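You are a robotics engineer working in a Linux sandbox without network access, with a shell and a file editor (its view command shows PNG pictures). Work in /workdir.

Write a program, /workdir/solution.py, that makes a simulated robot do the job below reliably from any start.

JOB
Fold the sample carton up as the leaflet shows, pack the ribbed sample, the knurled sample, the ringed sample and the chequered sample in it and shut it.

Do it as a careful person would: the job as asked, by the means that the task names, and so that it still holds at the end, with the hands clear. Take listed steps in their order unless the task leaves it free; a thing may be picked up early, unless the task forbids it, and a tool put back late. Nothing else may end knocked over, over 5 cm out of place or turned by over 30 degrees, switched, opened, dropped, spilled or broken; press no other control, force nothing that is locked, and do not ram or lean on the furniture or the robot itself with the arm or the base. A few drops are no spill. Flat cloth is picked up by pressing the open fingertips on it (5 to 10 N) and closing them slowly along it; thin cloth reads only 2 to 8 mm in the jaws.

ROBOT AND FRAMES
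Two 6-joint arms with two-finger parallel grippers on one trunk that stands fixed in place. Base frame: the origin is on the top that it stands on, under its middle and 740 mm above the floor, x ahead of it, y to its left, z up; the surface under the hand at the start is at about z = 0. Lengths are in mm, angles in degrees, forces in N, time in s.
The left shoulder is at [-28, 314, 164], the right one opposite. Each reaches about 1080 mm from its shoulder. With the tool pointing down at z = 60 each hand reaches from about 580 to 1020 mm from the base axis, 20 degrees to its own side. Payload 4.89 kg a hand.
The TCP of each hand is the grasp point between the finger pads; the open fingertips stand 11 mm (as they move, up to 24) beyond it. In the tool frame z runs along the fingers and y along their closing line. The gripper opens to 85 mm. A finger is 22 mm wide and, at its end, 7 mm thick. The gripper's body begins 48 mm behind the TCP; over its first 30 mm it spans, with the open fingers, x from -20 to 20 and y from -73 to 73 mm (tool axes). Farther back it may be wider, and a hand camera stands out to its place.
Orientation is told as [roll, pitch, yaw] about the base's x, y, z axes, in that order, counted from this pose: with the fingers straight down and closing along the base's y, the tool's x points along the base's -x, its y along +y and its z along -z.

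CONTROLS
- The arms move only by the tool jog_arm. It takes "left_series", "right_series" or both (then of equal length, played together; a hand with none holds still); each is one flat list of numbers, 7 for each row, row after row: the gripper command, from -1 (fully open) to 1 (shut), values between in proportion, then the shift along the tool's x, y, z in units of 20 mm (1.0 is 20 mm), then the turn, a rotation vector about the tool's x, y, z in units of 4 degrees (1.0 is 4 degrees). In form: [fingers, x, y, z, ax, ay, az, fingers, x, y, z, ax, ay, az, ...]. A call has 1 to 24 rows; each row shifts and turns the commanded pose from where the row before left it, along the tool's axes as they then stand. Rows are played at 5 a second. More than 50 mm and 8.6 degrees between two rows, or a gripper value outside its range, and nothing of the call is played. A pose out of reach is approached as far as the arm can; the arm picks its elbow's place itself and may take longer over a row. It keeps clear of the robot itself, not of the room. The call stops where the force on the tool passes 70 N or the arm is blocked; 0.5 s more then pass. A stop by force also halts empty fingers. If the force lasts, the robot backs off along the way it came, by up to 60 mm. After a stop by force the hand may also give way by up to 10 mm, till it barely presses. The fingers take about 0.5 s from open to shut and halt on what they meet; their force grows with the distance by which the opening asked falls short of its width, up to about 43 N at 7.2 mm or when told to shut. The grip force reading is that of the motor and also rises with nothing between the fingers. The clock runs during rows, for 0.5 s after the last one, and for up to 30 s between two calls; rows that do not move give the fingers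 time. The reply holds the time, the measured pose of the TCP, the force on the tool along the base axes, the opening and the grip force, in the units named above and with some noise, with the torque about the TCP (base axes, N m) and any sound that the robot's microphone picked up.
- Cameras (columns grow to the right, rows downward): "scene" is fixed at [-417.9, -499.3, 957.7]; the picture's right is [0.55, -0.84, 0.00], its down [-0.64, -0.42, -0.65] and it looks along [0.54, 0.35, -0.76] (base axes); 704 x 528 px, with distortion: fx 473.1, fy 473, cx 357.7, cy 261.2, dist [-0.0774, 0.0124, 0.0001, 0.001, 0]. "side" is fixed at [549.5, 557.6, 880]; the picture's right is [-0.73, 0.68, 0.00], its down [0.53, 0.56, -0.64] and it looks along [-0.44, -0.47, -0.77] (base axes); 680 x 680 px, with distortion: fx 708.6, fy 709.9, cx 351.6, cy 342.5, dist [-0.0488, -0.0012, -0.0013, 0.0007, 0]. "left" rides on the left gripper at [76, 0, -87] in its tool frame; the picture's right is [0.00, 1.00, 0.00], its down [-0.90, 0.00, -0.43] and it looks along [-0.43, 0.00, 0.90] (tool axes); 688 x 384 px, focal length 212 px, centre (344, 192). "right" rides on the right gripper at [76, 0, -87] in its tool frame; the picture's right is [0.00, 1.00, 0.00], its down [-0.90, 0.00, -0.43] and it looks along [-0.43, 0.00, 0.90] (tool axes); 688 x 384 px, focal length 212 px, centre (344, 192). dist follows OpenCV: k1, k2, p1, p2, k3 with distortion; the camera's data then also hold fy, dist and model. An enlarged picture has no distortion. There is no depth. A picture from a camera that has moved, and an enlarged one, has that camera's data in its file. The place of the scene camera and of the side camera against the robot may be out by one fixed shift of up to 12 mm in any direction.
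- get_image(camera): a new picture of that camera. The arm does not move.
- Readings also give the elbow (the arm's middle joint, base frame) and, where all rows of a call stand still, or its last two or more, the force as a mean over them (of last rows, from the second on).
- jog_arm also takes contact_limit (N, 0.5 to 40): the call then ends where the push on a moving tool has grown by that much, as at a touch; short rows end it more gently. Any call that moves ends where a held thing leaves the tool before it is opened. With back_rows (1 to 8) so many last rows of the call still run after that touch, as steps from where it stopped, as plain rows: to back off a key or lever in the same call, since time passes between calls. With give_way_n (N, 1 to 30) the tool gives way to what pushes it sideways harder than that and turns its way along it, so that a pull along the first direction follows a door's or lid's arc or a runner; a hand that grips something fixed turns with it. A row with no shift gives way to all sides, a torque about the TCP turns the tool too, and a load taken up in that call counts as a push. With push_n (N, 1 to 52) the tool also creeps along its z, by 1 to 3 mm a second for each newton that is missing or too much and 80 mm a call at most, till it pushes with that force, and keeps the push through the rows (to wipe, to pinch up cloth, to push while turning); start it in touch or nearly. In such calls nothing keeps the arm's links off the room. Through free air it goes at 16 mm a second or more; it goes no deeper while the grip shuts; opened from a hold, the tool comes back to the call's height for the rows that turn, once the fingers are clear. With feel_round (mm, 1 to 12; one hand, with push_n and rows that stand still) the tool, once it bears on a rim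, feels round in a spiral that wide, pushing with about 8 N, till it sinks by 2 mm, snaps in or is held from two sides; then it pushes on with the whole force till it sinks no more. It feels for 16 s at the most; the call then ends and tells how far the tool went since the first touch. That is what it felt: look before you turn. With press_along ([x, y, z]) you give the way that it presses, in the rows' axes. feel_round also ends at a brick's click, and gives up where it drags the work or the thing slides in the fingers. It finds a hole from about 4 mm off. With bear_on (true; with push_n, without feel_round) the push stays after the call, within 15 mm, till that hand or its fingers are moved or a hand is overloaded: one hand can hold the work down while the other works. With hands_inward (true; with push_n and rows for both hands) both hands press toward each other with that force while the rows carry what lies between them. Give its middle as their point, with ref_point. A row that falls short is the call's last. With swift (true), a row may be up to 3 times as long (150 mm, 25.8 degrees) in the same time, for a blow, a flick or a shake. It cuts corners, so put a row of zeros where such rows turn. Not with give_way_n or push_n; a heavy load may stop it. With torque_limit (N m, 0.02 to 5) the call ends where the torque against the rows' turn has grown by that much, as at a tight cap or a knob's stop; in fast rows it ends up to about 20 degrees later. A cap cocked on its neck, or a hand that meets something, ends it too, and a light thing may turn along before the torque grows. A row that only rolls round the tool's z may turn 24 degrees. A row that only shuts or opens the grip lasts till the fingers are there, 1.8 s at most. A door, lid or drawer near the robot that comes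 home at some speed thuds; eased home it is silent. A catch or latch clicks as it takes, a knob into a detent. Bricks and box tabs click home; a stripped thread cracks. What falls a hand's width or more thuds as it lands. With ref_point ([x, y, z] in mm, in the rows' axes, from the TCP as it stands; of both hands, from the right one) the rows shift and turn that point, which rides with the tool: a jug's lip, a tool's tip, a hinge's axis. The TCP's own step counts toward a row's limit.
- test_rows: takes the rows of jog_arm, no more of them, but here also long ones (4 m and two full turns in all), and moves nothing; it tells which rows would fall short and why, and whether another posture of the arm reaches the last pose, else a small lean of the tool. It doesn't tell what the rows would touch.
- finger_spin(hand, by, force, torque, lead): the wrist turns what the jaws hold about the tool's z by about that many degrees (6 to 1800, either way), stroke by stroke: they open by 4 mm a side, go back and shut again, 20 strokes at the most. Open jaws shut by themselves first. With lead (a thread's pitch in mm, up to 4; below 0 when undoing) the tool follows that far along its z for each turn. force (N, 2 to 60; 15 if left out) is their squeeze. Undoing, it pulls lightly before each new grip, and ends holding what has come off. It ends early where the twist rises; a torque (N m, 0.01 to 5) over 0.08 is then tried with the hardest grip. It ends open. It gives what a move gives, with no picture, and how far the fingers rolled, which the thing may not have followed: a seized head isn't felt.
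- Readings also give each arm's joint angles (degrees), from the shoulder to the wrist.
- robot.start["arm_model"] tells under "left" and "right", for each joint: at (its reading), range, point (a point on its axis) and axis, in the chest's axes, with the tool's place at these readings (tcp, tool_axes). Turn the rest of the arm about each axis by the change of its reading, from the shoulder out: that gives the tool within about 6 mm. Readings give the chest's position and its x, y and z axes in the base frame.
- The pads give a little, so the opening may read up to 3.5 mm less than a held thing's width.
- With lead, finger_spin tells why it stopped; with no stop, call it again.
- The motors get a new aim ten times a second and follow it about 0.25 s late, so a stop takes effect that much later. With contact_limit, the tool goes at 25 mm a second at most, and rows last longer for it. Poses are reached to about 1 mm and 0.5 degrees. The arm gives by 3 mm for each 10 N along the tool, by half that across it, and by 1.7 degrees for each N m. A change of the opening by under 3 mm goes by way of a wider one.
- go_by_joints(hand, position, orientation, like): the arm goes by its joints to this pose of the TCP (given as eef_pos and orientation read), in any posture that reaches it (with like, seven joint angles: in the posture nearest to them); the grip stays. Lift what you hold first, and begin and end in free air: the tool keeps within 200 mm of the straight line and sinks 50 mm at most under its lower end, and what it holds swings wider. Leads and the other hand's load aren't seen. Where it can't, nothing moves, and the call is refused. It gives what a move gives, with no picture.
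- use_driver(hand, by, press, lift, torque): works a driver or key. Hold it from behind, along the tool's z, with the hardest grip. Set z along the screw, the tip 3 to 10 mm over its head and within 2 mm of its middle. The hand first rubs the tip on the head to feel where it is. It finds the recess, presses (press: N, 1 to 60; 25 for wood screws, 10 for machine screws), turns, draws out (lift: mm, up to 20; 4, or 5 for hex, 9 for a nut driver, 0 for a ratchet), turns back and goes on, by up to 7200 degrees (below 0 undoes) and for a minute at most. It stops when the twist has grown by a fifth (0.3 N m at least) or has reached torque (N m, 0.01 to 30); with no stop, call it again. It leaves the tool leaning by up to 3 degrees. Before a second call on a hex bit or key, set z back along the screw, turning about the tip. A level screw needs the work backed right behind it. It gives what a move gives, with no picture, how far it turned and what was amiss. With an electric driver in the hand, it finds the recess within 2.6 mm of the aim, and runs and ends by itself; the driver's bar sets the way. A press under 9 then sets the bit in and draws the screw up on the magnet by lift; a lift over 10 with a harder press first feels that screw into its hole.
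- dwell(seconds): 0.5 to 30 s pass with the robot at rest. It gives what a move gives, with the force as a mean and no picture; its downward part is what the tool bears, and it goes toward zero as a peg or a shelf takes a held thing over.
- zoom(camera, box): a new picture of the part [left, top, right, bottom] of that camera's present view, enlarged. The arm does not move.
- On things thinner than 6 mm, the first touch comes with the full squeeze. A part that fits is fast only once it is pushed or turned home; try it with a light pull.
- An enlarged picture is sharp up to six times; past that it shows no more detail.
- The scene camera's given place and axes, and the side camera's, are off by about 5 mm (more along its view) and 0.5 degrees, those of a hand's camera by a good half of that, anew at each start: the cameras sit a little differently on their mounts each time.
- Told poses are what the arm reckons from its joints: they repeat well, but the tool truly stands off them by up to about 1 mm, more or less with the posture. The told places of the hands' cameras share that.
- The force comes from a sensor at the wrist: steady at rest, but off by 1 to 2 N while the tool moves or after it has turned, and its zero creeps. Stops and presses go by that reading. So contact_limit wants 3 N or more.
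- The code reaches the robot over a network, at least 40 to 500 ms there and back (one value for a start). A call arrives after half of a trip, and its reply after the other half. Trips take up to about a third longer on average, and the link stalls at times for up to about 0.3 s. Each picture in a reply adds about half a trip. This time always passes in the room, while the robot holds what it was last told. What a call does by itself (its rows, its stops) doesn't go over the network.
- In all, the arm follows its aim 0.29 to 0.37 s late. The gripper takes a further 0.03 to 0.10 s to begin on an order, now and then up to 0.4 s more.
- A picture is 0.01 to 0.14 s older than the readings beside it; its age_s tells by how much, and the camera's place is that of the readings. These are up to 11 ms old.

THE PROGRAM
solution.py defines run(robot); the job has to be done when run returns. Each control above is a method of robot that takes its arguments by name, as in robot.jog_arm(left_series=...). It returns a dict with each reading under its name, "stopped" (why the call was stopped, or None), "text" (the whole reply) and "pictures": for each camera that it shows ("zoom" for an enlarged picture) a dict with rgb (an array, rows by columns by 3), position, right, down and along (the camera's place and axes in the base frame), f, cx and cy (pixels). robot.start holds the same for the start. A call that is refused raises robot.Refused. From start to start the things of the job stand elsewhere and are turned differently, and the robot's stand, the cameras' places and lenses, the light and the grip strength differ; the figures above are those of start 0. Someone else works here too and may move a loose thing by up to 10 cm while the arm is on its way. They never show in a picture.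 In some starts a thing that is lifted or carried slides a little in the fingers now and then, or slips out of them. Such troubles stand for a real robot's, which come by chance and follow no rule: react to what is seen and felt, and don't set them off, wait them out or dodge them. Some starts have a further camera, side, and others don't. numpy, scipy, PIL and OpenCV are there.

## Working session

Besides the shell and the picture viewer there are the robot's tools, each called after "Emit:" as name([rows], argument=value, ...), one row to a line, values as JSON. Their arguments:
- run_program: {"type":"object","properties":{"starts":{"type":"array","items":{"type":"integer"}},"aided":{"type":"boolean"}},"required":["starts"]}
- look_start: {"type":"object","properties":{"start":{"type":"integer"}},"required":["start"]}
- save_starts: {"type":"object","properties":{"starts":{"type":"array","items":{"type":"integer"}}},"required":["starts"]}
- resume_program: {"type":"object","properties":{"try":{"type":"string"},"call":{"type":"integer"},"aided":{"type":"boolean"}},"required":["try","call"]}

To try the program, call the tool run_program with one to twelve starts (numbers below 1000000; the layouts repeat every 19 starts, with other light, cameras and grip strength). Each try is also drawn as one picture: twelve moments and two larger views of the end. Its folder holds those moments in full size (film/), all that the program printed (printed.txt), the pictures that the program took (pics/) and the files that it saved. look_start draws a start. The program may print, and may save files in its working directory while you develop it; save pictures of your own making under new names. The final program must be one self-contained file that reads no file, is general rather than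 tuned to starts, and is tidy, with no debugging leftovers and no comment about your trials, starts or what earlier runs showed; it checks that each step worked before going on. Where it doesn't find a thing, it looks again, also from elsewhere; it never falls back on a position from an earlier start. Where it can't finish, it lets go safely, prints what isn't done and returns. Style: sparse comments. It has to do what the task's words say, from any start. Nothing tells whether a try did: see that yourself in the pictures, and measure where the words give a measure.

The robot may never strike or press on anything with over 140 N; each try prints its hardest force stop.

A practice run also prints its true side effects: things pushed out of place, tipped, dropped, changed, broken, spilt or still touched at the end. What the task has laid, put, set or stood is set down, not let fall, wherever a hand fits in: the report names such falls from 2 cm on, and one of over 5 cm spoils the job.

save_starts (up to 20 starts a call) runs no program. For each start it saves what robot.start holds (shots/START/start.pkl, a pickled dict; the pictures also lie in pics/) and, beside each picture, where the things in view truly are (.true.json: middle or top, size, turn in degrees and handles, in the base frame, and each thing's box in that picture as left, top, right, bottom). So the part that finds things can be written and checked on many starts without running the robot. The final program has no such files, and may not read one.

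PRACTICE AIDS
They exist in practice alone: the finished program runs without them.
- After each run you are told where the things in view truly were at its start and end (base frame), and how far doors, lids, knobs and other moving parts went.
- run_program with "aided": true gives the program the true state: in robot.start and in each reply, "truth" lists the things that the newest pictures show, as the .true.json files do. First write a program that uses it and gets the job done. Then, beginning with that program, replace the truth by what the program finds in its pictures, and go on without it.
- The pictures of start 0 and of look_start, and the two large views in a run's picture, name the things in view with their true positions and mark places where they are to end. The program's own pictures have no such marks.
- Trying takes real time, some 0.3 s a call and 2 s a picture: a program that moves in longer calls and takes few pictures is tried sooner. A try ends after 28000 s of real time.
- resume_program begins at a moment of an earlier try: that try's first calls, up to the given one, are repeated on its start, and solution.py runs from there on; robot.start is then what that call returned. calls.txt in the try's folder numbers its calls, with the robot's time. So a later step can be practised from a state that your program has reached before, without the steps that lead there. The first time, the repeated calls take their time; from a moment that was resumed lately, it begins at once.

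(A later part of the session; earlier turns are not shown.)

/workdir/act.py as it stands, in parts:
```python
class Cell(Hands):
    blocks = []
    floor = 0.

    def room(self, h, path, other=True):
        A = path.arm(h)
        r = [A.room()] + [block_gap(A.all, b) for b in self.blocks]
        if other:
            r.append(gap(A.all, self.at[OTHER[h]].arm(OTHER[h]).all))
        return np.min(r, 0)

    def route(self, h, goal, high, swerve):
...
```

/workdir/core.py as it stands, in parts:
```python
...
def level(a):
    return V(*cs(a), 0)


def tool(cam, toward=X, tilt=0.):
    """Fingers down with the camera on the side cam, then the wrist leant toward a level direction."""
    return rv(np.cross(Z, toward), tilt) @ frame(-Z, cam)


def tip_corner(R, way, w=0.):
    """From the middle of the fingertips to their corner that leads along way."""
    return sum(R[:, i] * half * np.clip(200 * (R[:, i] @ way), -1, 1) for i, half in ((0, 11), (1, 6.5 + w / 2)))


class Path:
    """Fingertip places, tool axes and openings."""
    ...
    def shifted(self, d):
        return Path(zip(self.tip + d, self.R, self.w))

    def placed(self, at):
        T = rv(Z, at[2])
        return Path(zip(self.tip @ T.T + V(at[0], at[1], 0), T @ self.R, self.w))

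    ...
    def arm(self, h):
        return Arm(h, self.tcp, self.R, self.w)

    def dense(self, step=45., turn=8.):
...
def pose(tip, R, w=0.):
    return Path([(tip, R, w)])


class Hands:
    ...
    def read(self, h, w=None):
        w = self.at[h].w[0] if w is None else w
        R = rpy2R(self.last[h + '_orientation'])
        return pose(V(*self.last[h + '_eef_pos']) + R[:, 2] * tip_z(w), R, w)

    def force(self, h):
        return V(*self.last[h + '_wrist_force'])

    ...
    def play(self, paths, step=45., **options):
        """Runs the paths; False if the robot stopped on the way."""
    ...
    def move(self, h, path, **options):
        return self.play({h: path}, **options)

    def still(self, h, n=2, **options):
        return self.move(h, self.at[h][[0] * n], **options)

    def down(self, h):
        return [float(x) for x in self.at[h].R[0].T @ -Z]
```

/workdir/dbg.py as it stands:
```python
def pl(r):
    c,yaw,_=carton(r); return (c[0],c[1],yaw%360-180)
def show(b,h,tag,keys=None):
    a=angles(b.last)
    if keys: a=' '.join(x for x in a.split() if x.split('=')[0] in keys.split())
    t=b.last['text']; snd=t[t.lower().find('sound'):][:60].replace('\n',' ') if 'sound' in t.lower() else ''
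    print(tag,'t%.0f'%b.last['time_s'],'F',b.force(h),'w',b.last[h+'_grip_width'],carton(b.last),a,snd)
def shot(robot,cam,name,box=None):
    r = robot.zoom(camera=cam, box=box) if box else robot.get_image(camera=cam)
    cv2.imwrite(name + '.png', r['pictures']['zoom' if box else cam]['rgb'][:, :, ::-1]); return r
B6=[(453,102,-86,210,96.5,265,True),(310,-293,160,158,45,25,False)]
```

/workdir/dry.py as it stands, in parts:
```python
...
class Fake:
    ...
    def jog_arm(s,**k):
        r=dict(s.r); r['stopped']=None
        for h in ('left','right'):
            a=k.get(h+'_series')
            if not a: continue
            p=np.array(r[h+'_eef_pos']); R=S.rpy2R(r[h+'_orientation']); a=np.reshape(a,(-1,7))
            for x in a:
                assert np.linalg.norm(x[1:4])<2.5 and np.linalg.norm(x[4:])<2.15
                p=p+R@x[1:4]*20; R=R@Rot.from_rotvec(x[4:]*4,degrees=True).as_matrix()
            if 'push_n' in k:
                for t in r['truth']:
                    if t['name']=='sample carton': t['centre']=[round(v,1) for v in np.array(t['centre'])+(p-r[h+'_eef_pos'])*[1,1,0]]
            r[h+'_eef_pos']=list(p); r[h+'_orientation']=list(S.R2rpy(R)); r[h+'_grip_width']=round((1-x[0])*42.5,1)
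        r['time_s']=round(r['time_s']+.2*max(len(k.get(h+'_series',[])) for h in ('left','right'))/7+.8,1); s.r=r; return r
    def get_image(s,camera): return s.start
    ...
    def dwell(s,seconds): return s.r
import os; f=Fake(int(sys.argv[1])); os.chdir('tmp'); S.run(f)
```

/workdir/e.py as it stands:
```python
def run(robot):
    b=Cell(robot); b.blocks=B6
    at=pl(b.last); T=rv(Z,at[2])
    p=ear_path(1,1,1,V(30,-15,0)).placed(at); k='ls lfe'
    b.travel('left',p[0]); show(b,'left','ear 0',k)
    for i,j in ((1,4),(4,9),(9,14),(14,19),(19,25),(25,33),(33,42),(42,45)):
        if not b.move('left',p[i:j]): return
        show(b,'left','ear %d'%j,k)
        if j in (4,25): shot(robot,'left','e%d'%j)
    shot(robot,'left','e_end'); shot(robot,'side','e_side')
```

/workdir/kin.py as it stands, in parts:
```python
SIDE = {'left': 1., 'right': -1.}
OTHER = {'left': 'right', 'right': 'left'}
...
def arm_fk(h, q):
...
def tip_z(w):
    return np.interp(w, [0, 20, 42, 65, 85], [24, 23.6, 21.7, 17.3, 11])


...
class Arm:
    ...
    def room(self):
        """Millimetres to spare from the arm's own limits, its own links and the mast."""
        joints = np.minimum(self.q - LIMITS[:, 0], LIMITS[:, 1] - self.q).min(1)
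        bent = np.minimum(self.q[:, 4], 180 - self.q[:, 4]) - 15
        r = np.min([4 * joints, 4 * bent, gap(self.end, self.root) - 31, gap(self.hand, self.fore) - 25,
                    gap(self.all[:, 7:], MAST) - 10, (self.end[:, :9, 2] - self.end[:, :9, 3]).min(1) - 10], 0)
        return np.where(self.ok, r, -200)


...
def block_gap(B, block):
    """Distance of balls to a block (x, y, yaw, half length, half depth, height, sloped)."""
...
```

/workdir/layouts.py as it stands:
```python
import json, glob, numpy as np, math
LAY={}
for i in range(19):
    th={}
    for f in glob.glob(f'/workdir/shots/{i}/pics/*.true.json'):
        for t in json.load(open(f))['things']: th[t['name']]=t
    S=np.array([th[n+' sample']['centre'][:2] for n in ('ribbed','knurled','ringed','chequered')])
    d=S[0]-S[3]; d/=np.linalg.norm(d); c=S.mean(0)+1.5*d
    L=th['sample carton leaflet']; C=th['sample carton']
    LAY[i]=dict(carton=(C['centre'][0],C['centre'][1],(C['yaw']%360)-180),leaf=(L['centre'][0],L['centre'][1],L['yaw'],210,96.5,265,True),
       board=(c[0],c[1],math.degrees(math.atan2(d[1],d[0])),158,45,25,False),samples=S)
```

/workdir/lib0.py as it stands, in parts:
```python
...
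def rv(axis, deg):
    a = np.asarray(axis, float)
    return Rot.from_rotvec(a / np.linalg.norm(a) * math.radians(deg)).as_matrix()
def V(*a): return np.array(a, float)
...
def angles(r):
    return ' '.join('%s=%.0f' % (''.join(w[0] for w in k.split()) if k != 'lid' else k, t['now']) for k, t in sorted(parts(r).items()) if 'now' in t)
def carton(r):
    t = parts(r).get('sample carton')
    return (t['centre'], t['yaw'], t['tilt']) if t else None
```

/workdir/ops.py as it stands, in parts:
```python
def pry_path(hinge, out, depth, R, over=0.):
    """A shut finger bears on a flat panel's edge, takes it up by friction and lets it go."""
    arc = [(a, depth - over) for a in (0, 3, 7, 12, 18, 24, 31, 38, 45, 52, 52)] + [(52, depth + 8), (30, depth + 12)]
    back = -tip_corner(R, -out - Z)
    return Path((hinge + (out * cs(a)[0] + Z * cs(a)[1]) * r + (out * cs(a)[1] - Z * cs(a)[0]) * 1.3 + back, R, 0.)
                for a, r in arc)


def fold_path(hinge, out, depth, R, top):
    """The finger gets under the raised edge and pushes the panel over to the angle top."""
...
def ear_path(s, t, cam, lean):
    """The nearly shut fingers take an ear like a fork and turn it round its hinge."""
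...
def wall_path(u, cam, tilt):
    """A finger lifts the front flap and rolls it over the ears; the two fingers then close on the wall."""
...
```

Emit:
resume_program(try="019_start6", call=31, aided=true)

```text
start 6: the program ran to its end; ended at 97 s after 13 calls; force stops 0; side effects: parcel is still touched; picture: runs/021_start6/film.png
truly, at the start (base frame, mm): sample carton middle [210.0, 164.0, 2.0], turned 179.0 degrees; ribbed sample middle [204.0, -254.0, 16.0], turned -108.0 degrees; sample carton inside top [210.0, 162.0, 3.0], turned 179.0 degrees; knurled sample middle [275.0, -280.0, 16.0], turned -113.0 degrees; ringed sample middle [347.0, -307.0, 16.0], turned -109.0 degrees; chequered sample middle [418.0, -334.0, 16.0], turned -112.0 degrees; sample carton leaflet middle [453.0, 102.0, 133.0], turned -86.0 degrees; sample carton left back ear middle [315.0, 51.0, 2.0], turned to 0.0 degrees (shut 90.0, open 0.0); sample carton left lid wing middle [303.0, -60.0, 2.0], turned to 0.0 degrees (shut 90.0, open 0.0); sample carton left side middle [317.0, 162.0, 2.0], turned to -0.0 degrees (shut 90.0, open 0.0); sample carton left front ear middle [319.0, 275.0, 2.0], turned to -0.0 degrees (shut 90.0, open 0.0); sample carton back wall middle [208.0, 52.0, 2.0], turned to -0.0 degrees (shut 90.0, open 0.0); sample carton lid middle [206.0, -55.0, 2.0], turned to 0.0 degrees (shut 90.0, open 0.0)
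truly, at the end (base frame, mm): sample carton middle [183.0, 165.0, 1.0], turned -179.0 degrees; ribbed sample middle [204.0, -254.0, 16.0], turned -108.0 degrees; sample carton inside top [183.0, 164.0, 3.0], turned -179.0 degrees; knurled sample middle [275.0, -280.0, 16.0], turned -113.0 degrees; ringed sample middle [347.0, -307.0, 16.0], turned -109.0 degrees; chequered sample middle [418.0, -334.0, 16.0], turned -112.0 degrees; sample carton left front ear middle [242.0, 251.0, 34.0], turned to 87.9 degrees (shut 90.0, open 0.0); sample carton back wall middle [184.0, 53.0, 2.0], turned to 0.3 degrees (shut 90.0, open 0.0); sample carton front wall middle [181.0, 278.0, 2.0], turned to 0.0 degrees (shut 90.0, open 0.0); sample carton right back ear middle [95.0, 52.0, 26.0], turned to -0.6 degrees (shut 90.0, open 0.0); sample carton right side middle [94.0, 164.0, 26.0], turned to 73.6 degrees (shut 90.0, open 0.0); sample carton left back ear middle [273.0, 55.0, 26.0], turned to -0.8 degrees (shut 90.0, open 0.0); sample carton left side middle [272.0, 167.0, 26.0], turned to 73.6 degrees (shut 90.0, open 0.0); sample carton wall top middle [181.0, 307.0, 2.0], turned to -0.1 degrees (shut 90.0, open 0.0); sample carton inner wall middle [181.0, 335.0, 2.0], turned to -0.0 degrees (shut 90.0, open 0.0); sample carton right front ear middle [92.0, 277.0, 26.0], turned to -0.6 degrees (shut 90.0, open 0.0)
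truly, parts that move: sample carton left back ear turns from 90 (shut) to 0 (open) degrees: 0 at the start, -0.8 to 0 on the way, -0.8 at the end; sample carton left lid wing turns from 90 (shut) to 0 (open) degrees: 0 at the start, 0 to 0 on the way, 0 at the end; sample carton left side turns from 90 (shut) to 0 (open) degrees: -0 at the start, -0 to 88.5 on the way, 73.6 at the end; sample carton left front ear turns from 90 (shut) to 0 (open) degrees: -0 at the start, -0.8 to 155.3 on the way, 87.9 at the end; sample carton back wall turns from 90 (shut) to 0 (open) degrees: -0 at the start, -0 to 1.5 on the way, 0.3 at the end; sample carton lid turns from 90 (shut) to 0 (open) degrees: 0 at the start, -0.3 to 0 on the way, -0.3 at the end; sample carton right back ear turns from 90 (shut) to 0 (open) degrees: -0.6 at the start, -0.6 to -0.6 on the way, -0.6 at the end; sample carton right side turns from 90 (shut) to 0 (open) degrees: 73.7 at the start, 73.6 to 73.7 on the way, 73.6 at the end
ear 0 t76 F [-0.1 -2.6  0.2] w 44.0 ([183.0, 163.0, 1.0], 180.0, 0) lfe=-1 ls=73 
ear 4 t77 F [ 1.1 -1.3 -0.2] w 3.6 ([183.0, 163.0, 1.0], 180.0, 0) lfe=1 ls=88 
ear 9 t80 F [ 1.  -1.4  0.1] w 4.4 ([183.0, 163.0, 1.0], 180.0, 0) lfe=31 ls=88 
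ear 14 t82 F [ 0.2 -1.2 -0.1] w 4.4 ([183.0, 163.0, 1.0], 180.0, 0) lfe=70 ls=88 
ear 19 t84 F [-1.  -0.4 -0.3] w 4.4 ([183.0, 163.0, 1.0], 180.0, 0) lfe=107 ls=82 
ear 25 t88 F [ -6.1  -9.9 -14.4] w 3.6 ([183.0, 165.0, 3.0], -179.0, 1) lfe=155 ls=87 
ear 33 t90 F [ -5.1  -8.  -13.8] w 3.6 ([183.0, 166.0, 3.0], -179.0, 1) lfe=155 ls=87 
ear 42 t95 F [1.7 4.2 6.3] w 3.6 ([183.0, 165.0, 1.0], -179.0, 0) lfe=96 ls=82 
ear 45 t96 F [-0.4 -1.7 -0.4] w 30.0 ([183.0, 165.0, 1.0], -179.0, 0) lfe=88 ls=74
```

```bash
cd /workdir && cat > model.py <<'EOF'


def mirrored(half):
    return half + [(-u, v) for u, v in half[::-1]]


def blank():
    """Each panel of the flat blank: parent, a point on its crease, the way out from there, outline."""
    P = {'base': (None, None, None, mirrored([(81.5, -86.5), (81.5, 86.5)])),
         'front': ('base', (0, 86.5), Y, mirrored([(83, 86.5), (83, 138)])),
         'top': ('front', (0, 138), Y, mirrored([(79, 138), (79, 145.5)])),
         'inner': ('top', (0, 145.5), Y, mirrored([(78, 145.5), (76, 192.7)])),
         'back': ('base', (0, -86.5), -Y, mirrored([(83, -137.5), (83, -86.5)])),
         'lid': ('back', (0, -137.5), -Y, mirrored([(76.5, -300.5), (76.5, -137.5)])),
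         'flap': ('lid', (0, -300.5), -Y, mirrored([(60, -344), (71, -300.5)]))}
    for s in (1, -1):
        P['side', s] = 'base', (81.5 * s, 0), X * s, [(u * s, v) for u, v in ((81.5, -83), (131.5, -83), (131.5, 83), (81.5, 83))]
        P['wing', s] = 'lid', (76.5 * s, 0), X * s, [
            (u * s, v) for u, v in ((76.5, -293), (119.5, -276), (119.5, -189), (100, -160), (76.5, -142))]
        for t in (1, -1):
            P['ear', s, t] = ('side', s), (0, 83 * t), Y * t, [
                (u * s, v * t) for u, v in ((84, 83), (130.5, 83), (130.5, 121), (120.5, 141), (84, 141))]
    return P


PANELS = blank()


class Shape:
    """The carton in its own frame with its creases at the given angles."""

    def __init__(self, folds):
        self.folds, self.T, self.raised = folds, {}, []
        rim = []
        for name, (parent, crease, out, outline) in PANELS.items():
            R, t = np.eye(3), 0 * Z
            if parent:
                c, Q = V(*crease, 1.5), rv(np.cross(out, Z), folds.get(name, 0))
                R, t = self.T[parent]
                R, t = R @ Q, R @ (c - Q @ c) + t
            self.T[name] = R, t
            corners = self.points(name, outline)
            if corners[:, 2].max() > 4:
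                self.raised.append(name)
            for a, b in zip(corners, np.roll(corners, 1, 0)):
                rim += list(np.linspace(a, b, 1 + int(np.linalg.norm(a - b) / 25), endpoint=False))
        self.rim = np.array(rim)

    def points(self, name, uv, z=1.5):
        R, t = self.T[name]
        return np.c_[uv, np.full(len(uv), z)] @ R.T + t

    def but(self, changes):
        return Shape({**self.folds, **changes})

    def gap(self, balls):
        """Distance of rows of balls to the raised panels."""
        d = np.full(len(balls), 99.)
        for name in self.raised:
            (R, t), uv = self.T[name], np.array(PANELS[name][3])
            p = (balls[..., :3] - t) @ R
            off = p - np.clip(p, [*uv.min(0), 0], [*uv.max(0), 3])
            d = np.minimum(d, (np.linalg.norm(off, axis=-1) - balls[..., 3]).min(-1))
        return d


def to_base(at, p):
    return p @ rv(Z, at[2]).T + V(at[0], at[1], 0)


def to_carton(at, p):
    q = np.array(p, float)
    q[..., :3] = (q[..., :3] - V(at[0], at[1], 0)) @ rv(Z, at[2])
    return q
EOF
cat > plan.py <<'EOF'


POSTS = ((0, 0, 47), (60, 420, 78), (60, -420, 78))
HOLDS = [(tool(level(cam), level(way), tilt), tilt) for tilt in (0, 15, 30) for way in range(0, 360 if tilt else 1, 45)
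         for cam in range(0, 360, 90)]


class Task:
    """One fold: the paths that would do it, the spots that hold the carton meanwhile, the shapes it goes through."""

    def __init__(self, name, ways, shapes):
        self.name, self.shapes = name, shapes
        self.ways = sorted(ways, key=lambda w: w['cost'])
        for w in self.ways:
            path = w['path'].dense(60, 25)
            w['keys'] = path[np.unique(np.linspace(0, len(path) - 1, 12).astype(int))]
        self.keys = Path(x for w in self.ways for x in w['keys'])
        self.cuts = np.cumsum([0] + [len(w['keys']) for w in self.ways])
        self.spots = sorted({s for w in self.ways for s in w['spots']})
        holds = [(V(*s, 3) - Z * tip_corner(R, -Z)[2], R, 0., k, tilt) for k, s in enumerate(self.spots) for R, tilt in HOLDS]
        hands = Path(x[:3] for x in holds).arm('left').hand
        free = np.min([s.gap(hands) for s in shapes], 0) > 4
        holds = [x for x, ok in zip(holds, free) if ok]
        self.holds, self.hold_balls = Path(x[:3] for x in holds), hands[free]
        self.hold_spot, self.hold_tilt = np.array([x[3:] for x in holds]).T

    def partners(self, way):
        """The holds that suit a way and keep clear of its hand."""
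        if 'partners' not in way:
            i = np.flatnonzero(np.isin(self.hold_spot, [self.spots.index(s) for s in way['spots']]))
            for hand in way['keys'].arm('left').hand:
                i = i[gap(self.hold_balls[i], hand) > 3]
            way['partners'] = i
        return way['partners']


class Planner(Cell):
    def free(self, A):
        return np.min([A.room()] + [block_gap(A.all, b) for b in self.blocks], 0)

    def carton_room(self, shape, at):
        p = to_base(at, shape.rim)
        up = p[(p[:, 2] > 4) & (p[:, 2] < 130)]
        d = [block_gap(np.c_[p, 0 * p[:, 0]], b) for b in self.blocks]
        d += [np.hypot(up[:, 0] - x, up[:, 1] - y).min() - r for x, y, r in POSTS if len(up)]
        return min(d + [at[0] - 10, 440 - p[:, 1].max()])

    def slides(self, a, b):
        least = min(7, self.carton_room(self.shape, a) - .5)
        n = 2 + int(max(np.hypot(*(b - a)[:2]) / 15, abs(b - a)[2] / 3))
        return all(self.carton_room(self.shape, at) >= least for at in np.linspace(a, b, n)[:0:-1])

    def fit(self, task, at, need):
        """The cheapest pair of way and hold with that much room, at one place of the carton."""
        found = []
        for W, H in (('left', 'right'), ('right', 'left')):
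            A = task.keys.placed(at).arm(W)
            room = np.minimum.reduceat(self.free(A), task.cuts[:-1])
            B = None
            for k in np.flatnonzero(room >= need):
                way, rows = task.ways[k], slice(task.cuts[k], task.cuts[k + 1])
                if abs(np.diff(A.q[rows], axis=0)).max() > 120:
                    continue
                if B is None:
                    B = task.holds.placed(at).arm(H)
                    held = self.free(B)
                    cost = abs(B.q - self.at[H].arm(H).q).max(1) / 4 + task.hold_tilt / 3
                i = task.partners(way)
                i = i[held[i] >= need]
                r = np.minimum(held[i], room[k])
                for balls in A.all[rows]:
                    r = np.minimum(r, gap(B.all[i], balls))
                    i, r = i[r >= need], r[r >= need]
                if len(i):
                    c = cost[i] + way['cost'] - 1.5 * np.minimum(r, 25) + abs(A.q[rows][0] - self.at[W].arm(W).q).max() / 8
                    if self.holder == H:
                        same = task.holds.placed(self.place)
                        c -= 25 * ((np.linalg.norm(same.tip[i] - self.at[H].tip, axis=1) < 12) &
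                                   (abs(same.R[i] - self.at[H].R).max((1, 2)) < .1))
                    j = c.argmin()
                    found.append((c[j], W, way, task.holds[i[j]], r[j]))
                    if sum(f[1] == W for f in found) >= 4:
                        break
        return min(found, key=lambda f: f[0]) if found else None

    def plan(self, task):
        steps = [V(x, y, 0) for x in range(-200, 201, 20) for y in range(-200, 201, 20)]
        steps.sort(key=np.linalg.norm)
        places = {}
        for need in (12, 7, 2):
            for k, d in enumerate(steps):
                at = self.place + d
                if k not in places:
                    places[k] = (all(self.carton_room(s, at) > 5 for s in task.shapes[1:])
                                 and (k == 0 or self.slides(self.place, at)))
                found = places[k] and self.fit(task, at, need)
                if found:
                    return (at, *found[1:])
EOF
python3 - <<'EOF'
s=open('ops.py').read()
s+='''

BASE_SPOTS = [(u, v) for u in (-45, 0, 45) for v in (-62, -30, 0, 30, 62)]
LID_SPOTS = [(u, v) for u in (-40, 0, 40) for v in (-160, -200, -240, -275)]


def panel_task(shape, name, depth, top, along, spots):
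    _, crease, out, _ = PANELS[name]
    edge, ways = abs(np.cross(Z, out)), []
    for x in along:
        hinge = V(*crease, 1.5) + edge * x
        near = [s for s in spots if abs(V(*s, 0) @ edge - x) <= 75]
        for cam in (1, -1):
            for tilt in (0, 15, -15, 30, -30):
                R = tool(out * cam, edge, tilt)
                path = pry_path(hinge, out, depth, R)[0].shifted(out * 10) + fold_path(hinge, out, depth, R, top)
                ways.append(dict(cost=abs(tilt), path=path, spots=near, hinge=hinge, R=R))
    return Task(name, ways, [shape] + [shape.but({name: a}) for a in (12, 50, 90, 120, top)])


def ear_task(shape, s, t):
    name = 'ear', s, t
    leans = [V(x, y, 0) for x in (0, 15, 30, -15) for y in (0, 15, -15, 30, -30)]
    ways = [dict(cost=np.linalg.norm(lean), path=ear_path(s, t, cam, lean), spots=BASE_SPOTS + LID_SPOTS)
            for cam in (1, -1) for lean in leans]
    return Task(name, ways, [shape] + [shape.but({name: a, ('side', s): 88}) for a in (45, 90, 125, 156)])


def wall_task(shape):
    ways = [dict(cost=abs(tilt), path=wall_path(u, cam, tilt), spots=[s for s in BASE_SPOTS if -40 < s[1] <= 0], args=(u, cam, tilt))
            for u in (0, 42, -42) for cam in (1, -1) for tilt in (0, 15, 30, 40, -15)]
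    return Task('front', ways, [shape] + [shape.but({'front': f, 'top': b, 'inner': b}) for f, b in ((10, 5), (45, 20), (90, 45))])
'''
open('ops.py','w').write(s)
s=open('act.py').read()
s=s.replace("    floor = 0.\n","    holder = None\n")
open('act.py','w').write(s)
EOF
cat > mk.sh <<'EOF'
cat lib0.py kin.py core.py model.py ops.py act.py plan.py dbg.py e.py > solution.py; python3 -m py_compile solution.py
EOF
sh mk.sh; cat > chk.py <<'EOF'
import sys,time,pickle
from solution import *
from layouts import LAY
class F: pass
for i in map(int,sys.argv[1:]):
    f=F(); f.start=pickle.load(open(f'shots/{i}/start.pkl','rb')); b=Planner(f); L=LAY[i]
    b.blocks=[L['leaf'],L['board']]; b.place=V(*L['carton']); b.shape=Shape({}); print('start',i,b.place)
    def do(make,after):
        t0=time.time(); task=make(); t1=time.time(); r=b.plan(task)
        if r is None: print('  ',task.name,'NONE','%.1f %.1f'%(t1-t0,time.time()-t1))
        else:
            at,W,way,hold,room=r; b.place=at; b.holder=OTHER[W]; b.at[b.holder]=hold.placed(at); b.at[W]=way['keys'][-1].placed(at)
            print('  ',task.name,at,W,'cost %.0f'%way['cost'],hold.tip[0,:2],hold.R[0,:,2],'room %.0f'%room,'%.1f %.1f'%(t1-t0,time.time()-t1))
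        b.shape=b.shape.but(after)
    for s in (1,-1): do(lambda: panel_task(b.shape,('side',s),50,143,(0,30,-30,60,-60),BASE_SPOTS),{('side',s):76})
    for t in (-1,1):
        for s in (1,-1): do(lambda: ear_task(b.shape,s,t),{('ear',s,t):88})
    do(lambda: wall_task(b.shape),{'front':90,'top':90,'inner':90,('side',1):90,('side',-1):90})
    for s in (1,-1): do(lambda: panel_task(b.shape,('wing',s),43,165,(-205,-232,-260),LID_SPOTS),{('wing',s):90})
    do(lambda: panel_task(b.shape,'flap',43.5,165,(0,35,-35),LID_SPOTS),{'flap':90})
EOF
python3 chk.py 6
```

```text
start 6 [210. 164.  -1.]
   ('side', 1) [170. 164.  -1.] right cost 0 [-45. -62.] [ 0.3 -0.  -1. ] room 17 0.1 0.2
   ('side', -1) [170. 164.  -1.] left cost 0 [45. 30.] [-0.3  0.  -1. ] room 16 0.1 0.3
   ('ear', 1, -1) [170. 164.  -1.] left cost 0 [ -40. -275.] [ 0.  0. -1.] room 35 0.3 0.3
   ('ear', -1, -1) [210. 204.  -1.] left cost 0 [ -40. -275.] [ 0.  0. -1.] room 17 0.3 0.6
   ('ear', 1, 1) [210. 204.  -1.] left cost 15 [ -40. -275.] [ 0.  0. -1.] room 16 0.3 0.9
   ('ear', -1, 1) [230. 204.  -1.] right cost 21 [  40. -240.] [-0.4  0.4 -0.9] room 3 0.3 6.7
   front [230. 204.  -1.] left cost 15 [  0. -30.] [ 0.  0. -1.] room 20 0.1 0.1
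   ('wing', 1) [210. 184.  -1.] left cost 15 [ -40. -275.] [ 0.2  0.2 -1. ] room 12 0.1 0.1
   ('wing', -1) [230. 164.  -1.] left cost 15 [   0. -240.] [-0.5  0.  -0.9] room 13 0.1 0.2
   flap [230. 184.  -1.] right cost 0 [   0. -160.] [ 0.  0. -1.] room 19 0.1 0.2
```

```bash
cd /workdir && export OMP_NUM_THREADS=1 OPENBLAS_NUM_THREADS=1; (python3 chk.py 0 1 2 3 4 5 7 8 9 > tmp/a.txt &  python3 chk.py 10 11 12 13 14 15 16 17 18 > tmp/b.txt; wait); cat tmp/a.txt tmp/b.txt | python3 -c "
import sys,re
for l in sys.stdin:
    if l.startswith('start'): print(); print(l.strip(),end=' | ')
    elif 'NONE' in l: print('NONE',end=' ')
    else:
        m=re.search(r'\[\s*(\d+)\.\s+(\d+)\..*?\] (l|r).*room (\d+)',l); print('%s,%s%s%s'%m.groups(),end=' ')
"
```

```text
start 0 [ 20. 165. -15.] | 40,165r15 40,165l15 200,185l15 200,185r8 200,185l12 160,145r3 160,145l15 160,145l14 220,305l15 220,305r15 
start 1 [167. 182. -30.] | 167,182r30 167,182l30 167,182l36 167,182l12 167,182l20 147,142r15 147,142r18 147,122l15 227,262l12 287,262r19 
start 2 [ 72. 180. -24.] | 72,180r26 72,160l27 132,160l13 152,200l8 152,200r20 112,120r13 112,120l12 112,120l14 212,20r22 172,40r21 
start 3 [ 35. 168.   4.] | 35,168r22 55,208l30 55,208r25 195,188r3 195,188l22 NONE 195,148l15 175,148r12 175,148r13 175,168r20 
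start 4 [ 41. 228.  17.] | 121,208r30 121,208l15 121,208l29 161,228l7 NONE NONE NONE 141,228l12 181,228r13 181,228r27 
start 5 [175. 230.  -6.] | 175,230r29 235,210l37 235,210l23 235,210l30 235,210l16 255,170r10 255,170l37 235,190r20 275,170r18 275,170r13 
start 7 [ 47. 225. -29.] | 47,225r21 47,165l22 147,165l19 147,185l13 147,185r24 147,145r11 147,145r17 147,125l15 227,265l12 NONE 
start 8 [ 89. 235.  25.] | 69,175r18 NONE NONE NONE NONE 29,175l4 NONE 29,175l18 89,195r5 89,195r18 
start 9 [ 83. 182. -22.] | 83,182r25 83,162l22 123,162l16 203,182r12 203,182l30 183,102r15 183,102l25 183,102l22 223,282l13 243,282r19 
start 10 [ 80. 219.  -2.] | 80,219r17 60,199l22 60,199r27 20,199l3 20,179r13 NONE 80,139r16 80,139l24 160,139l12 160,179r24 
start 11 [110. 233. -13.] | 110,213r26 110,173l21 110,173l21 NONE 110,173r22 110,153r4 90,133l15 90,133l14 230,293l12 230,293r36 
start 12 [ 72. 182. -12.] | 72,182r25 72,182l25 92,182l14 52,182l4 52,182r30 112,122r9 112,122l17 112,122l22 212,302l13 212,302r22 
start 13 [ 37. 165.  -8.] | 37,165r24 37,185l27 57,205r22 37,225l12 57,205r16 NONE NONE NONE NONE NONE 
start 14 [ 15. 216.  -7.] | 35,196r25 35,196l24 35,216r13 35,216l4 55,196r22 NONE 195,196r23 175,196l13 255,296l13 255,296r39 
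start 15 [171. 216.  12.] | 131,176r13 131,196l14 131,196l38 151,216r3 171,196r12 NONE 191,156r15 151,176r12 191,176r19 191,176r14 
start 16 [102. 204.  11.] | 102,204r24 122,204l23 122,204l24 NONE 162,164r10 NONE NONE 142,164l20 162,164r13 162,204r22 
start 17 [ 66. 236.  34.] | 106,176r24 106,176l12 106,176r21 NONE NONE 86,136l23 86,136l12 86,136l25 86,136r27 86,156r14 
start 18 [ 29. 201.  11.] | 69,181r25 89,221l19 89,221l12 129,221r2 189,201r21 209,141r7 209,141r22 169,161r15 169,161r18 169,161r15 
```

```bash
cd /workdir && cat > chk2.py <<'EOF'
import sys,time,pickle
from solution import *
from layouts import LAY
class F: pass
S0=Shape({}); S1=S0.but({('side',1):76,('side',-1):76}); S2=S1.but({('ear',s,t):88 for s in (1,-1) for t in (1,-1)})
S3=S2.but({'front':90,'top':90,'inner':90,('side',1):90,('side',-1):90})
T=[panel_task(S0,('side',s),50,143,(0,30,-30,60,-60),BASE_SPOTS) for s in (1,-1)]+[ear_task(S1,s,t) for t in (-1,1) for s in (1,-1)]+[wall_task(S2)]
T+=[panel_task(S3,('wing',s),43,165,(-205,-232,-260),LID_SPOTS) for s in (1,-1)]+[panel_task(S3,'flap',43.5,165,(0,35,-35),LID_SPOTS)]
for i in map(int,sys.argv[1:]):
    f=F(); f.start=pickle.load(open(f'shots/{i}/start.pkl','rb')); b=Planner(f); L=LAY[i]
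    b.blocks=[L['leaf'],L['board']]; line='%2d '%i
    for psi in (-75,-55,-40,-25,-10):
        cnt=[]
        for task in T:
            n=0
            for x in range(30,311,35):
                for y in range(0,331,35):
                    at=V(x,y,psi)
                    if n<9 and all(b.carton_room(s,at)>5 for s in task.shapes) and b.fit(task,at,10): n+=1
            cnt.append(n)
        line+=' | %d %s'%(psi,'%d%d %d%d%d%d %d %d%d%d'%tuple(cnt))
    print(line,flush=True)
EOF
export OMP_NUM_THREADS=1 OPENBLAS_NUM_THREADS=1; time (python3 chk2.py 0 3 4 7 6 > tmp/a.txt &  python3 chk2.py 8 13 16 17 10 > tmp/b.txt; wait); cat tmp/a.txt tmp/b.txt
```

```text
 0  | -75 78 1387 6 599 | -55 59 0043 6 299 | -40 86 1192 7 385 | -25 94 4090 8 933 | -10 94 3080 2 806
 3  | -75 89 0499 4 499 | -55 39 0055 6 199 | -40 46 0152 5 162 | -25 63 1020 2 520 | -10 93 4070 2 904
 4  | -75 89 2799 9 799 | -55 99 1199 9 599 | -40 98 1193 9 485 | -25 95 4090 7 954 | -10 92 1080 1 837
 7  | -75 78 1387 6 599 | -55 59 1064 8 399 | -40 66 2193 9 383 | -25 94 5090 7 950 | -10 94 5090 5 616
 6  | -75 99 2799 9 699 | -55 99 1199 9 799 | -40 98 1193 9 999 | -25 96 4090 9 957 | -10 94 5290 5 939
 8  | -75 68 0288 4 499 | -55 57 0044 3 399 | -40 76 0072 4 458 | -25 94 0060 2 837 | -10 92 2090 3 919
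13  | -75 48 0266 4 499 | -55 48 0043 5 199 | -40 46 0172 5 062 | -25 64 2050 2 220 | -10 32 0020 0 001
16  | -75 99 3899 9 999 | -55 99 6299 9 999 | -40 99 7393 9 992 | -25 96 8590 8 999 | -10 97 7490 4 939
17  | -75 99 2799 9 899 | -55 99 1199 9 999 | -40 99 5294 9 999 | -25 96 8191 9 979 | -10 95 8490 8 959
10  | -75 79 0299 4 599 | -55 68 1075 6 499 | -40 55 1171 5 596 | -25 84 2060 5 732 | -10 93 4070 4 909
real	2m48.797s
user	5m15.690s
sys	0m9.882s
```

```bash
cd /workdir && sed -i 's/gap(self.all\[:, 7:\], MAST) - 10/gap(self.all[:, 7:], MAST)/' kin.py && cat > act.py <<'EOF'


PARK = {h: pose(V(320, 340 * s, 310), tool(-X)) for h, s in SIDE.items()}
SWERVES = [0 * Z] + [level(a) * d + Z * z for d, z in ((45, 0), (100, 0), (90, 140)) for a in range(0, 360, 45)]


class Cell(Hands):
    blocks = []
    holder = None
    place = None
    shape = None

    def free(self, A):
        return np.min([A.room()] + [block_gap(A.all, b) for b in self.blocks], 0)

    def room(self, h, path, other=None):
        A = path.arm(h)
        r = [self.free(A)]
        if other is not None:
            r.append(gap(A.all, other.arm(OTHER[h]).all))
        if self.place is not None:
            r.append(self.shape.gap(to_carton(self.place, A.end)) + 6)
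        return np.min(r, 0)

    def route(self, h, a, b, swerve):
        high = min(85, max(a.tip[0, 2], b.tip[0, 2]) + 85)
        a1, b1 = (p.shifted(Z * max(0, high - p.tip[0, 2])) for p in (a, b))
        q = (a1 + b1).arm(h).q
        n = 2 + int(abs(q[1] - q[0]).max() / 7) + 3 * swerve.any()
        P, R = arm_fk(h, np.linspace(q[0], q[1], n))
        w = np.linspace(a.w[0], b.w[0], n)
        tip = P + R[:, :, 2] * tip_z(w)[:, None] + np.sin(np.linspace(0, np.pi, n))[:, None] * swerve
        tip[:, 2] = np.maximum(tip[:, 2], high)
        return (a + a1 + Path(zip(tip, R, w))[1:] + b).dense()

    def best_route(self, h, a, b, other):
        best = None
        for swerve in SWERVES:
            path = self.route(h, a, b, swerve)
            r = self.room(h, path, other)
            score = r.min() + max(0, 12 - min(r[0], r[-1])) * (r[-1] > 0)
            if best is None or score > best[0]:
                best = score, path
            if score >= 10 or r[-1] < 0:
                break
        return best

    def arrange(self, goals):
        """Brings the hands to their goals, together if that is clear, else in turn, else by way of their rest."""
        options = []
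        if len(goals) == 2:
            routes = {h: self.best_route(h, self.at[h], g, None) for h, g in goals.items()}
            n = max(len(p) for _, p in routes.values())
            paths = {h: p[np.minimum(np.arange(n), len(p) - 1)] for h, (_, p) in routes.items()}
            A, B = (p.arm(h).all for h, p in paths.items())
            apart = gap(A, B)
            lagged = min(gap(A[1:], B[:-1]).min(), gap(A[:-1], B[1:]).min()) - 10
            options.append((min(lagged + max(0, 22 - min(apart[0], apart[-1])), *(s for s, _ in routes.values())), [paths]))
        moves = list(goals.items())
        a, b = moves[0][0], OTHER[moves[0][0]]
        orders = [moves, moves[::-1], [(a, PARK[a])] + moves[::-1]]
        if b != self.holder:
            orders += [[(b, PARK[b])] + moves, [(b, PARK[b]), (a, PARK[a])] + moves, [(a, PARK[a]), (b, PARK[b])] + moves]
        for order in orders:
            if options and options[-1][0] >= 8:
                break
            at, steps, score = dict(self.at), [], 99
            for h, g in order:
                s, path = self.best_route(h, at[h], g, at[OTHER[h]])
                at[h], score = g, min(score, s)
                steps.append({h: path})
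            options.append((score, steps))
        score, steps = max(options, key=lambda o: o[0])
        if score < 5: print('ROOM', score)
        if score < -5: raise SystemExit
        for paths in steps:
            self.play({h: p[1:] + p[-1] for h, p in paths.items()})
            for h in paths:
                self.at[h] = self.read(h)

    def release(self):
        if self.holder:
            self.rise(self.holder, 12)
        self.holder = None

    def hold(self, h, force):
        self.still(h, 8, push_n=force, bear_on=True, press_along=self.down(h))
        self.holder = h

    def rise(self, h, z=85):
        for _ in range(2):
            if self.move(h, self.at[h].shifted(Z * max(0, z - self.at[h].tip[0, 2]))): break

    def bear(self, h, start, out, push):
        """From over the table, bears on a panel's edge near start; tells where the edge is."""
        near = start.shifted(out * 8)
        idle, dz = self.force(h), 0.
        for _ in range(4):
            dz -= 1.8
            self.move(h, near.shifted(Z * dz)[[0, 0]])
            f = (self.force(h) - idle)[2]
            if f > 2:
                break
        dz += f / 3.5 + .2
        self.move(h, near.shifted(Z * dz))
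        hit = not self.move(h, start.shifted(Z * dz - out * 6), step=2, contact_limit=3)
        felt = 0.
        for _ in range(4):
            self.move(h, self.at[h].shifted(out * (felt - push) / 3.8)[[0, 0]])
            felt = (self.force(h) - idle) @ out
            if felt > .8 * push:
                break
        print('  bear dz %.1f' % dz, hit, 'felt %.1f is' % felt, self.read(h).tip[0] - start.tip[0])
        return self.at[h].tip[0] - start.tip[0] + out * felt / 4, felt / 4
EOF
python3 - <<'EOF'
s=open('plan.py').read()
i=s.index("class Task:")
s=s[:i]+'''class Holds:
    """The ways a shut finger can press on the given spots without meeting a raised panel."""

    def __init__(self, spots, shapes):
        holds = [(V(*s, 3) - Z * tip_corner(R, -Z)[2], R, 0., k, tilt) for k, s in enumerate(spots) for R, tilt in HOLDS]
        hands = Path(x[:3] for x in holds).arm('left').hand
        free = np.min([s.gap(hands) for s in shapes], 0) > 4
        holds = [x for x, ok in zip(holds, free) if ok]
        self.spots, self.poses, self.balls = spots, Path(x[:3] for x in holds), hands[free]
        self.spot, self.tilt = np.array([x[3:] for x in holds]).T


class Task:
    """One fold: the paths that would do it, the spots that hold the carton meanwhile, the shapes it goes through."""

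    def __init__(self, name, ways, shapes):
        self.name, self.shapes = name, shapes
        self.ways = sorted(ways, key=lambda w: w['cost'])
        for w in self.ways:
            path = w['path'].dense(60, 25)
            w['keys'] = path[np.unique(np.linspace(0, len(path) - 1, 12).astype(int))]
        self.keys = Path(x for w in self.ways for x in w['keys'])
        self.cuts = np.cumsum([0] + [len(w['keys']) for w in self.ways])
        self.holds = Holds(sorted({s for w in self.ways for s in w['spots']}), shapes)

    def partners(self, way):
        """The holds that suit a way and keep clear of its hand."""
        if 'partners' not in way:
            i = np.flatnonzero(np.isin(self.holds.spot, [self.holds.spots.index(s) for s in way['spots']]))
            for hand in way['keys'].arm('left').hand:
                i = i[gap(self.holds.balls[i], hand) > 3]
            way['partners'] = i
        return way['partners']


class Planner(Cell):
    def carton_room(self, shape, at):
        p = to_base(at, shape.rim)
        up = p[(p[:, 2] > 4) & (p[:, 2] < 130)]
        d = [block_gap(np.c_[p, 0 * p[:, 0]], b) for b in self.blocks]
        d += [np.hypot(up[:, 0] - x, up[:, 1] - y).min() - r for x, y, r in POSTS if len(up)]
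        return min(d + [at[0] - 10, 440 - p[:, 1].max()])

    def slides(self, a, b):
        least = min(7, self.carton_room(self.shape, a) - .5)
        n = 2 + int(max(np.hypot(*(b - a)[:2]) / 15, abs(b - a)[2] / 3))
        return all(self.carton_room(self.shape, at) >= least for at in np.linspace(a, b, n)[:0:-1])

    def effort(self, h, holds, q):
        cost = abs(q - self.at[h].arm(h).q).max(1) / 4 + holds.tilt / 3
        return cost - 25 * (self.holder == h) * self.stays(h, holds.poses.placed(self.place))

    def stays(self, h, poses):
        return (np.linalg.norm(poses.tip - self.at[h].tip, axis=1) < 9) & (abs(poses.R - self.at[h].R).max((1, 2)) < .08)

    def fit(self, task, at, need):
        """The cheapest pair of way and hold with that much room, at one place of the carton."""
        found = []
        for W, H in (('left', 'right'), ('right', 'left')):
            A = task.keys.placed(at).arm(W)
            room = np.minimum.reduceat(self.free(A), task.cuts[:-1])
            B = None
            for k in np.flatnonzero(room >= need):
                way, rows = task.ways[k], slice(task.cuts[k], task.cuts[k + 1])
                if abs(np.diff(A.q[rows], axis=0)).max() > 120:
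                    continue
                if B is None:
                    B = task.holds.poses.placed(at).arm(H)
                    held, cost = self.free(B), self.effort(H, task.holds, B.q)
                i = task.partners(way)
                i = i[held[i] >= need]
                r = np.minimum(held[i], room[k])
                for balls in A.all[rows]:
                    r = np.minimum(r, gap(B.all[i], balls))
                    i, r = i[r >= need], r[r >= need]
                if len(i):
                    c = cost[i] + way['cost'] - 1.5 * np.minimum(r, 25) + abs(A.q[rows][0] - self.at[W].arm(W).q).max() / 8
                    j = c.argmin()
                    found.append((c[j], task, W, way, task.holds.poses[i[j]], r[j]))
                    if sum(f[2] == W for f in found) >= 4:
                        break
        return min(found, key=lambda f: f[0]) if found else None

    def grips(self, goal, holds, wish):
        """Presses that take the carton to the goal: one for a shift, two far apart for a turn."""
        way = np.linspace(self.place, goal, 4)
        usable = {}
        for h in SIDE:
            arms = [holds.poses.placed(at).arm(h) for at in way]
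            room = np.min([self.free(A) for A in arms], 0)
            cost = self.effort(h, holds, arms[0].q) - np.minimum(room, 25)
            if h in wish:
                cost -= 40 * ((abs(holds.poses.tip - wish[h].tip).max(1) < 1) & (abs(holds.poses.R - wish[h].R).max((1, 2)) < .01))
            i = np.flatnonzero((room >= 6) & (abs(arms[0].q - arms[-1].q).max(1) < 130))
            usable[h] = i[np.argsort(cost[i])], cost, arms
        best = None
        for h, (order, cost, arms) in usable.items():
            if abs(goal - self.place)[2] < 1:
                pairs = [(cost[i], {h: i}) for i in order[:1]]
            else:
                pairs, (others, other_cost, other_arms) = [], usable[OTHER[h]]
                for i in order[:30]:
                    j = others[np.linalg.norm(holds.poses.tip[others] - holds.poses.tip[i], axis=1) > 190]
                    for A, B in zip(arms, other_arms):
                        j = j[gap(B.all[j], A.all[i]) > 12]
                    pairs += [(cost[i] + other_cost[k], {h: i, OTHER[h]: k}) for k in j[:1]]
            best = min(pairs + ([best] if best else []), key=lambda p: p[0], default=None)
        return best and {h: holds.poses[i] for h, i in best[1].items()}

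    def plan(self, tasks):
        """Finds the nearest place of the carton at which one of the tasks can be done."""
        here = self.place
        places = [V(x, y, psi) for x in range(30, 311, 20) for y in range(0, 331, 20) for psi in range(-75, 11, 17)]
        places += [here + V(x, y, 0) for x in range(-200, 201, 20) for y in range(-200, 201, 20) if x or y]
        places.sort(key=lambda at: np.hypot(*(at - here)[:2]) + (40 + 2 * abs(at - here)[2]) * (at[2] != here[2]))
        holds, open_places = None, {}
        for need in (10, 5, 1):
            for k, at in enumerate([here] + places):
                if k not in open_places:
                    clear = k == 0 or self.carton_room(self.shape, at) > 7
                    open_places[k] = clear and [t for t in tasks if all(self.carton_room(s, at) > 5 for s in t.shapes[1:])]
                    if k and open_places[k] and not self.slides(here, at):
                        open_places[k] = []
                found = [f for f in (self.fit(t, at, need + 3 * (k > 0)) for t in open_places[k] or []) if f]
                if found:
                    _, task, W, way, hold, room = min(found, key=lambda f: f[0])
                    holds = holds or Holds(BASE_SPOTS + LID_SPOTS, [self.shape])
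                    grips = {} if k == 0 else self.grips(at, holds, {OTHER[W]: hold})
                    if grips is not None:
                        return task, W, way, hold, at, grips, room

    def slide(self, goal, grips):
        """Presses on the carton and takes it along over the table."""
        if not all(h == self.holder and self.stays(h, g.placed(self.place))[0] for h, g in grips.items()):
            self.release()
            self.arrange({h: g.placed(self.place).shifted(Z * 3) for h, g in grips.items()})
        self.release()
        idle = {h: self.force(h)[2] for h in grips}
        press = {h: pose(V(*self.at[h].tip[0, :2], g.tip[0, 2] - 3), self.at[h].R[0]) for h, g in grips.items()}
        for _ in range(4):
            self.play({h: p[[0, 0]] for h, p in press.items()})
            felt = {h: self.force(h)[2] - idle[h] for h in grips}
            press = {h: p.shifted(Z * max(-3, (felt[h] - 18) / 3.5)) for h, p in press.items()}
            if min(felt.values()) > 5:
                break
        local = {h: pose(to_carton(self.place, p.tip[0]), rv(Z, -self.place[2]) @ p.R[0]) for h, p in press.items()}
        n = 2 + int(max(np.hypot(*(goal - self.place)[:2]) / 14, abs(goal - self.place)[2] / 3))
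        way = [self.place, *np.linspace(self.place, goal, n), goal]
        self.play({h: Path(x for at in way for x in p.placed(at)) for h, p in local.items()})
        print('  slid', {h: self.force(h) for h in grips})
        self.play({h: self.at[h].shifted(Z * 14) for h in grips})
        self.place = goal

    def prepare(self, tasks):
        """Places the carton, holds it down and brings the other hand to the start of one of the tasks."""
        for _ in range(4):
            task, W, way, hold, at, grips, room = self.plan(tasks)
            print('plan', task.name, W, at, 'cost %.0f room %.0f' % (way['cost'], room), list(grips), 't %.0f' % self.last['time_s'])
            if not grips:
                break
            self.slide(at, grips)
            self.locate()
        H, hold = OTHER[W], hold.placed(self.place)
        goals = {W: way['path'][0].placed(self.place)}
        if not (self.holder == H and self.stays(H, hold)[0]):
            self.release()
            goals[H] = hold.shifted(Z * 1.5)
        self.arrange(goals)
        if H in goals:
            self.hold(H, 40)
        return task, W, way

    def fold_panel(self, task, W, way):
        out, args = PANELS[task.name][2], way['args']
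        d, over = self.bear(W, pry_path(*args).placed(self.place)[0], rv(Z, self.place[2]) @ out, 17)
        fold = fold_path(*args, way['top']).placed(self.place).shifted(d)
        self.move(W, pry_path(*args, over).placed(self.place).shifted(d) + fold[0]); show(self, W, '  pried', KEY[task.name])
        self.move(W, fold[1:] + fold[[-1] * 14]); show(self, W, '  over', KEY[task.name])
        self.move(W, fold[[-3, -5, -7, -8, -9]] + fold[-9].shifted(rv(Z, self.place[2]) @ out * 6 + Z * 50))
'''
open('plan.py','w').write(s)
s=open('ops.py').read()
s=s.replace(".shifted(out * 10) + fold_path",".shifted(out * 8 + Z * 4) + fold_path").replace("hinge=hinge, R=R))","args=(hinge, out, depth, R), top=top))")
open('ops.py','w').write(s)
s=open('dry.py').read()
s=s.replace("""            if 'push_n' in k:
                for t in r['truth']:
                    if t['name']=='sample carton': t['centre']=[round(v,1) for v in np.array(t['centre'])+(p-r[h+'_eef_pos'])*[1,1,0]]
""","")
s=s.replace("import os; f=Fake","S.DRY=True; S.LAYOUT=int(sys.argv[1])\nimport os; f=Fake")
open('dry.py','w').write(s)
EOF
cat >> dbg.py <<'EOF'
DRY=False
KEY={'flap':'lf','front':'fw wt iw lfe rfe ls rs'}
for s,c in ((1,'l'),(-1,'r')):
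    KEY['side',s]=c+'s'; KEY['wing',s]=c+'lw'; KEY['ear',s,1]=c+'s '+c+'fe'; KEY['ear',s,-1]=c+'s '+c+'be'
def locate(self):
    if DRY: return
    r=self.last
    for cam in ('left','right','side','scene'):
        if carton(r): break
        r=self.robot.get_image(camera=cam)
    p=V(*pl(r)); print('  located',p,'off',p-self.place); self.place=p
Planner.locate=locate
EOF
python3 - <<'EOF'
from layouts import LAY
with open('/workdir/dbg.py','a') as f:
    f.write('LAYS='+repr([(tuple(float(x) for x in l['carton']),[tuple(round(float(x),1) for x in l[k]) for k in ('leaf','board')]) for l in LAY.values()])+'\n')
    f.write('''def begin(robot,lay=None):
    b=Planner(robot); b.shape=Shape({}); b.place=V(*pl(robot.start))
    b.blocks=(LAYS[lay] if lay is not None else min(LAYS,key=lambda l:np.abs(V(*l[0])-b.place).sum()))[1]
    return b
''')
EOF
cat > e.py <<'EOF'
def run(robot):
    b=begin(robot)
    todo=[1,-1]
    while todo:
        task,W,way=b.prepare([panel_task(b.shape,('side',s),50,143,(0,30,-30,60,-60),BASE_SPOTS) for s in todo])
        b.fold_panel(task,W,way); b.shape=b.shape.but({task.name:77}); todo.remove(task.name[1]); show(b,W,'  done',KEY[task.name]); b.locate()
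    todo=[(s,t) for s in (1,-1) for t in (1,-1)]
    while todo:
        task,W,way=b.prepare([ear_task(b.shape,*k) for k in todo])
        b.move(W,way['path'].placed(b.place)); b.shape=b.shape.but({task.name:88}); todo.remove(task.name[1:]); show(b,W,'  done',KEY[task.name]); b.locate()
    task,W,way=b.prepare([wall_task(b.shape)])
EOF
sh mk.sh; time python3 dry.py 6 | grep -E "plan|ROOM"
```

```text
plan ('side', -1) left [190. 164.  -1.] cost 0 room 33 ['right'] t 0
plan ('side', -1) left [190. 164.  -1.] cost 0 room 33 [] t 16
plan ('side', 1) left [170. 164.  -1.] cost 0 room 20 ['right'] t 52
plan ('side', 1) left [170. 164.  -1.] cost 0 room 20 [] t 63
plan ('ear', 1, -1) left [170. 164.  -1.] cost 0 room 27 [] t 96
plan ('ear', 1, 1) left [170. 164.  -1.] cost 34 room 29 [] t 118
plan ('ear', -1, -1) left [210. 184.  -1.] cost 21 room 17 ['right'] t 138
plan ('ear', -1, -1) left [210. 184.  -1.] cost 0 room 10 [] t 147
plan ('ear', -1, 1) right [150. 120. -24.] cost 15 room 14 ['right', 'left'] t 165
plan ('ear', -1, 1) right [150. 120. -24.] cost 0 room 12 [] t 177
ROOM -5.916297912597656
real	0m31.254s
user	0m25.642s
sys	0m1.254s
```

```bash
cd /workdir && cat > tmp/d1.py <<'EOF'
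import sys; sys.path.insert(0,'/workdir')
import solution as S, numpy as np
old=S.Cell.arrange
def arr(self,goals):
    try: old(self,goals)
    except SystemExit:
        for h,g in goals.items():
            print(h,'from',self.at[h].tip,self.at[h].arm(h).q,'to',g.tip,g.arm(h).q)
            for a,b in ((self.at[h],g),(self.at[h],S.PARK[h]),(S.PARK[h],g)):
                sc,p=self.best_route(h,a,b,None); print('  ',round(sc),self.room(h,p).round())
        raise
S.Cell.arrange=arr
exec(open('/workdir/dry.py').read())
EOF
python3 tmp/d1.py 6 | grep -A12 -E "ROOM"
```

```text
ROOM -5.916297912597656
right from [[   1.6 -115.     2. ]] [[ 75.3  -6.6 150.9 144.3  90.    9.3]] to [[118.7 279.5  62. ]] [[ 74.2  35.1  83.3 118.4  90.    8.2]]
   20 [24. 34. 38. 40. 28. 26. 20. 24. 36. 58. 79. 79. 79. 71. 61. 54. 48. 45. 26.]
   24 [24. 34. 38. 43. 52. 79. 79. 79. 79. 79. 79. 79. 79. 79. 79. 79. 79.]
   26 [79. 79. 79. 79. 79. 79. 79. 79. 79. 79. 79. 79. 79. 79. 79. 79. 79. 79. 79. 79. 79. 79. 79. 60. 45. 26.]
left from [[137.8  92.6   2. ]] [[ 53.2  -2.3 147.2 144.9  90.   29.2]] to [[  38.1 -131.2   10.7]] [[ 91.1  30.7 102.2 120.7 117.6  70.2]]
   14 [31. 37. 56. 44. 36. 38. 34. 32. 38. 53. 52. 48. 39. 27. 15. 14. 14.]
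   31 [31. 37. 56. 79. 79. 79. 79. 79. 79. 79. 79. 79. 79. 79.]
   12 [79. 79. 77. 75. 73. 71. 69. 67. 64. 63. 62. 61. 60. 59. 58. 57. 56. 55. 54. 53. 45. 26. 16. 12. 15. 14. 14.]
```

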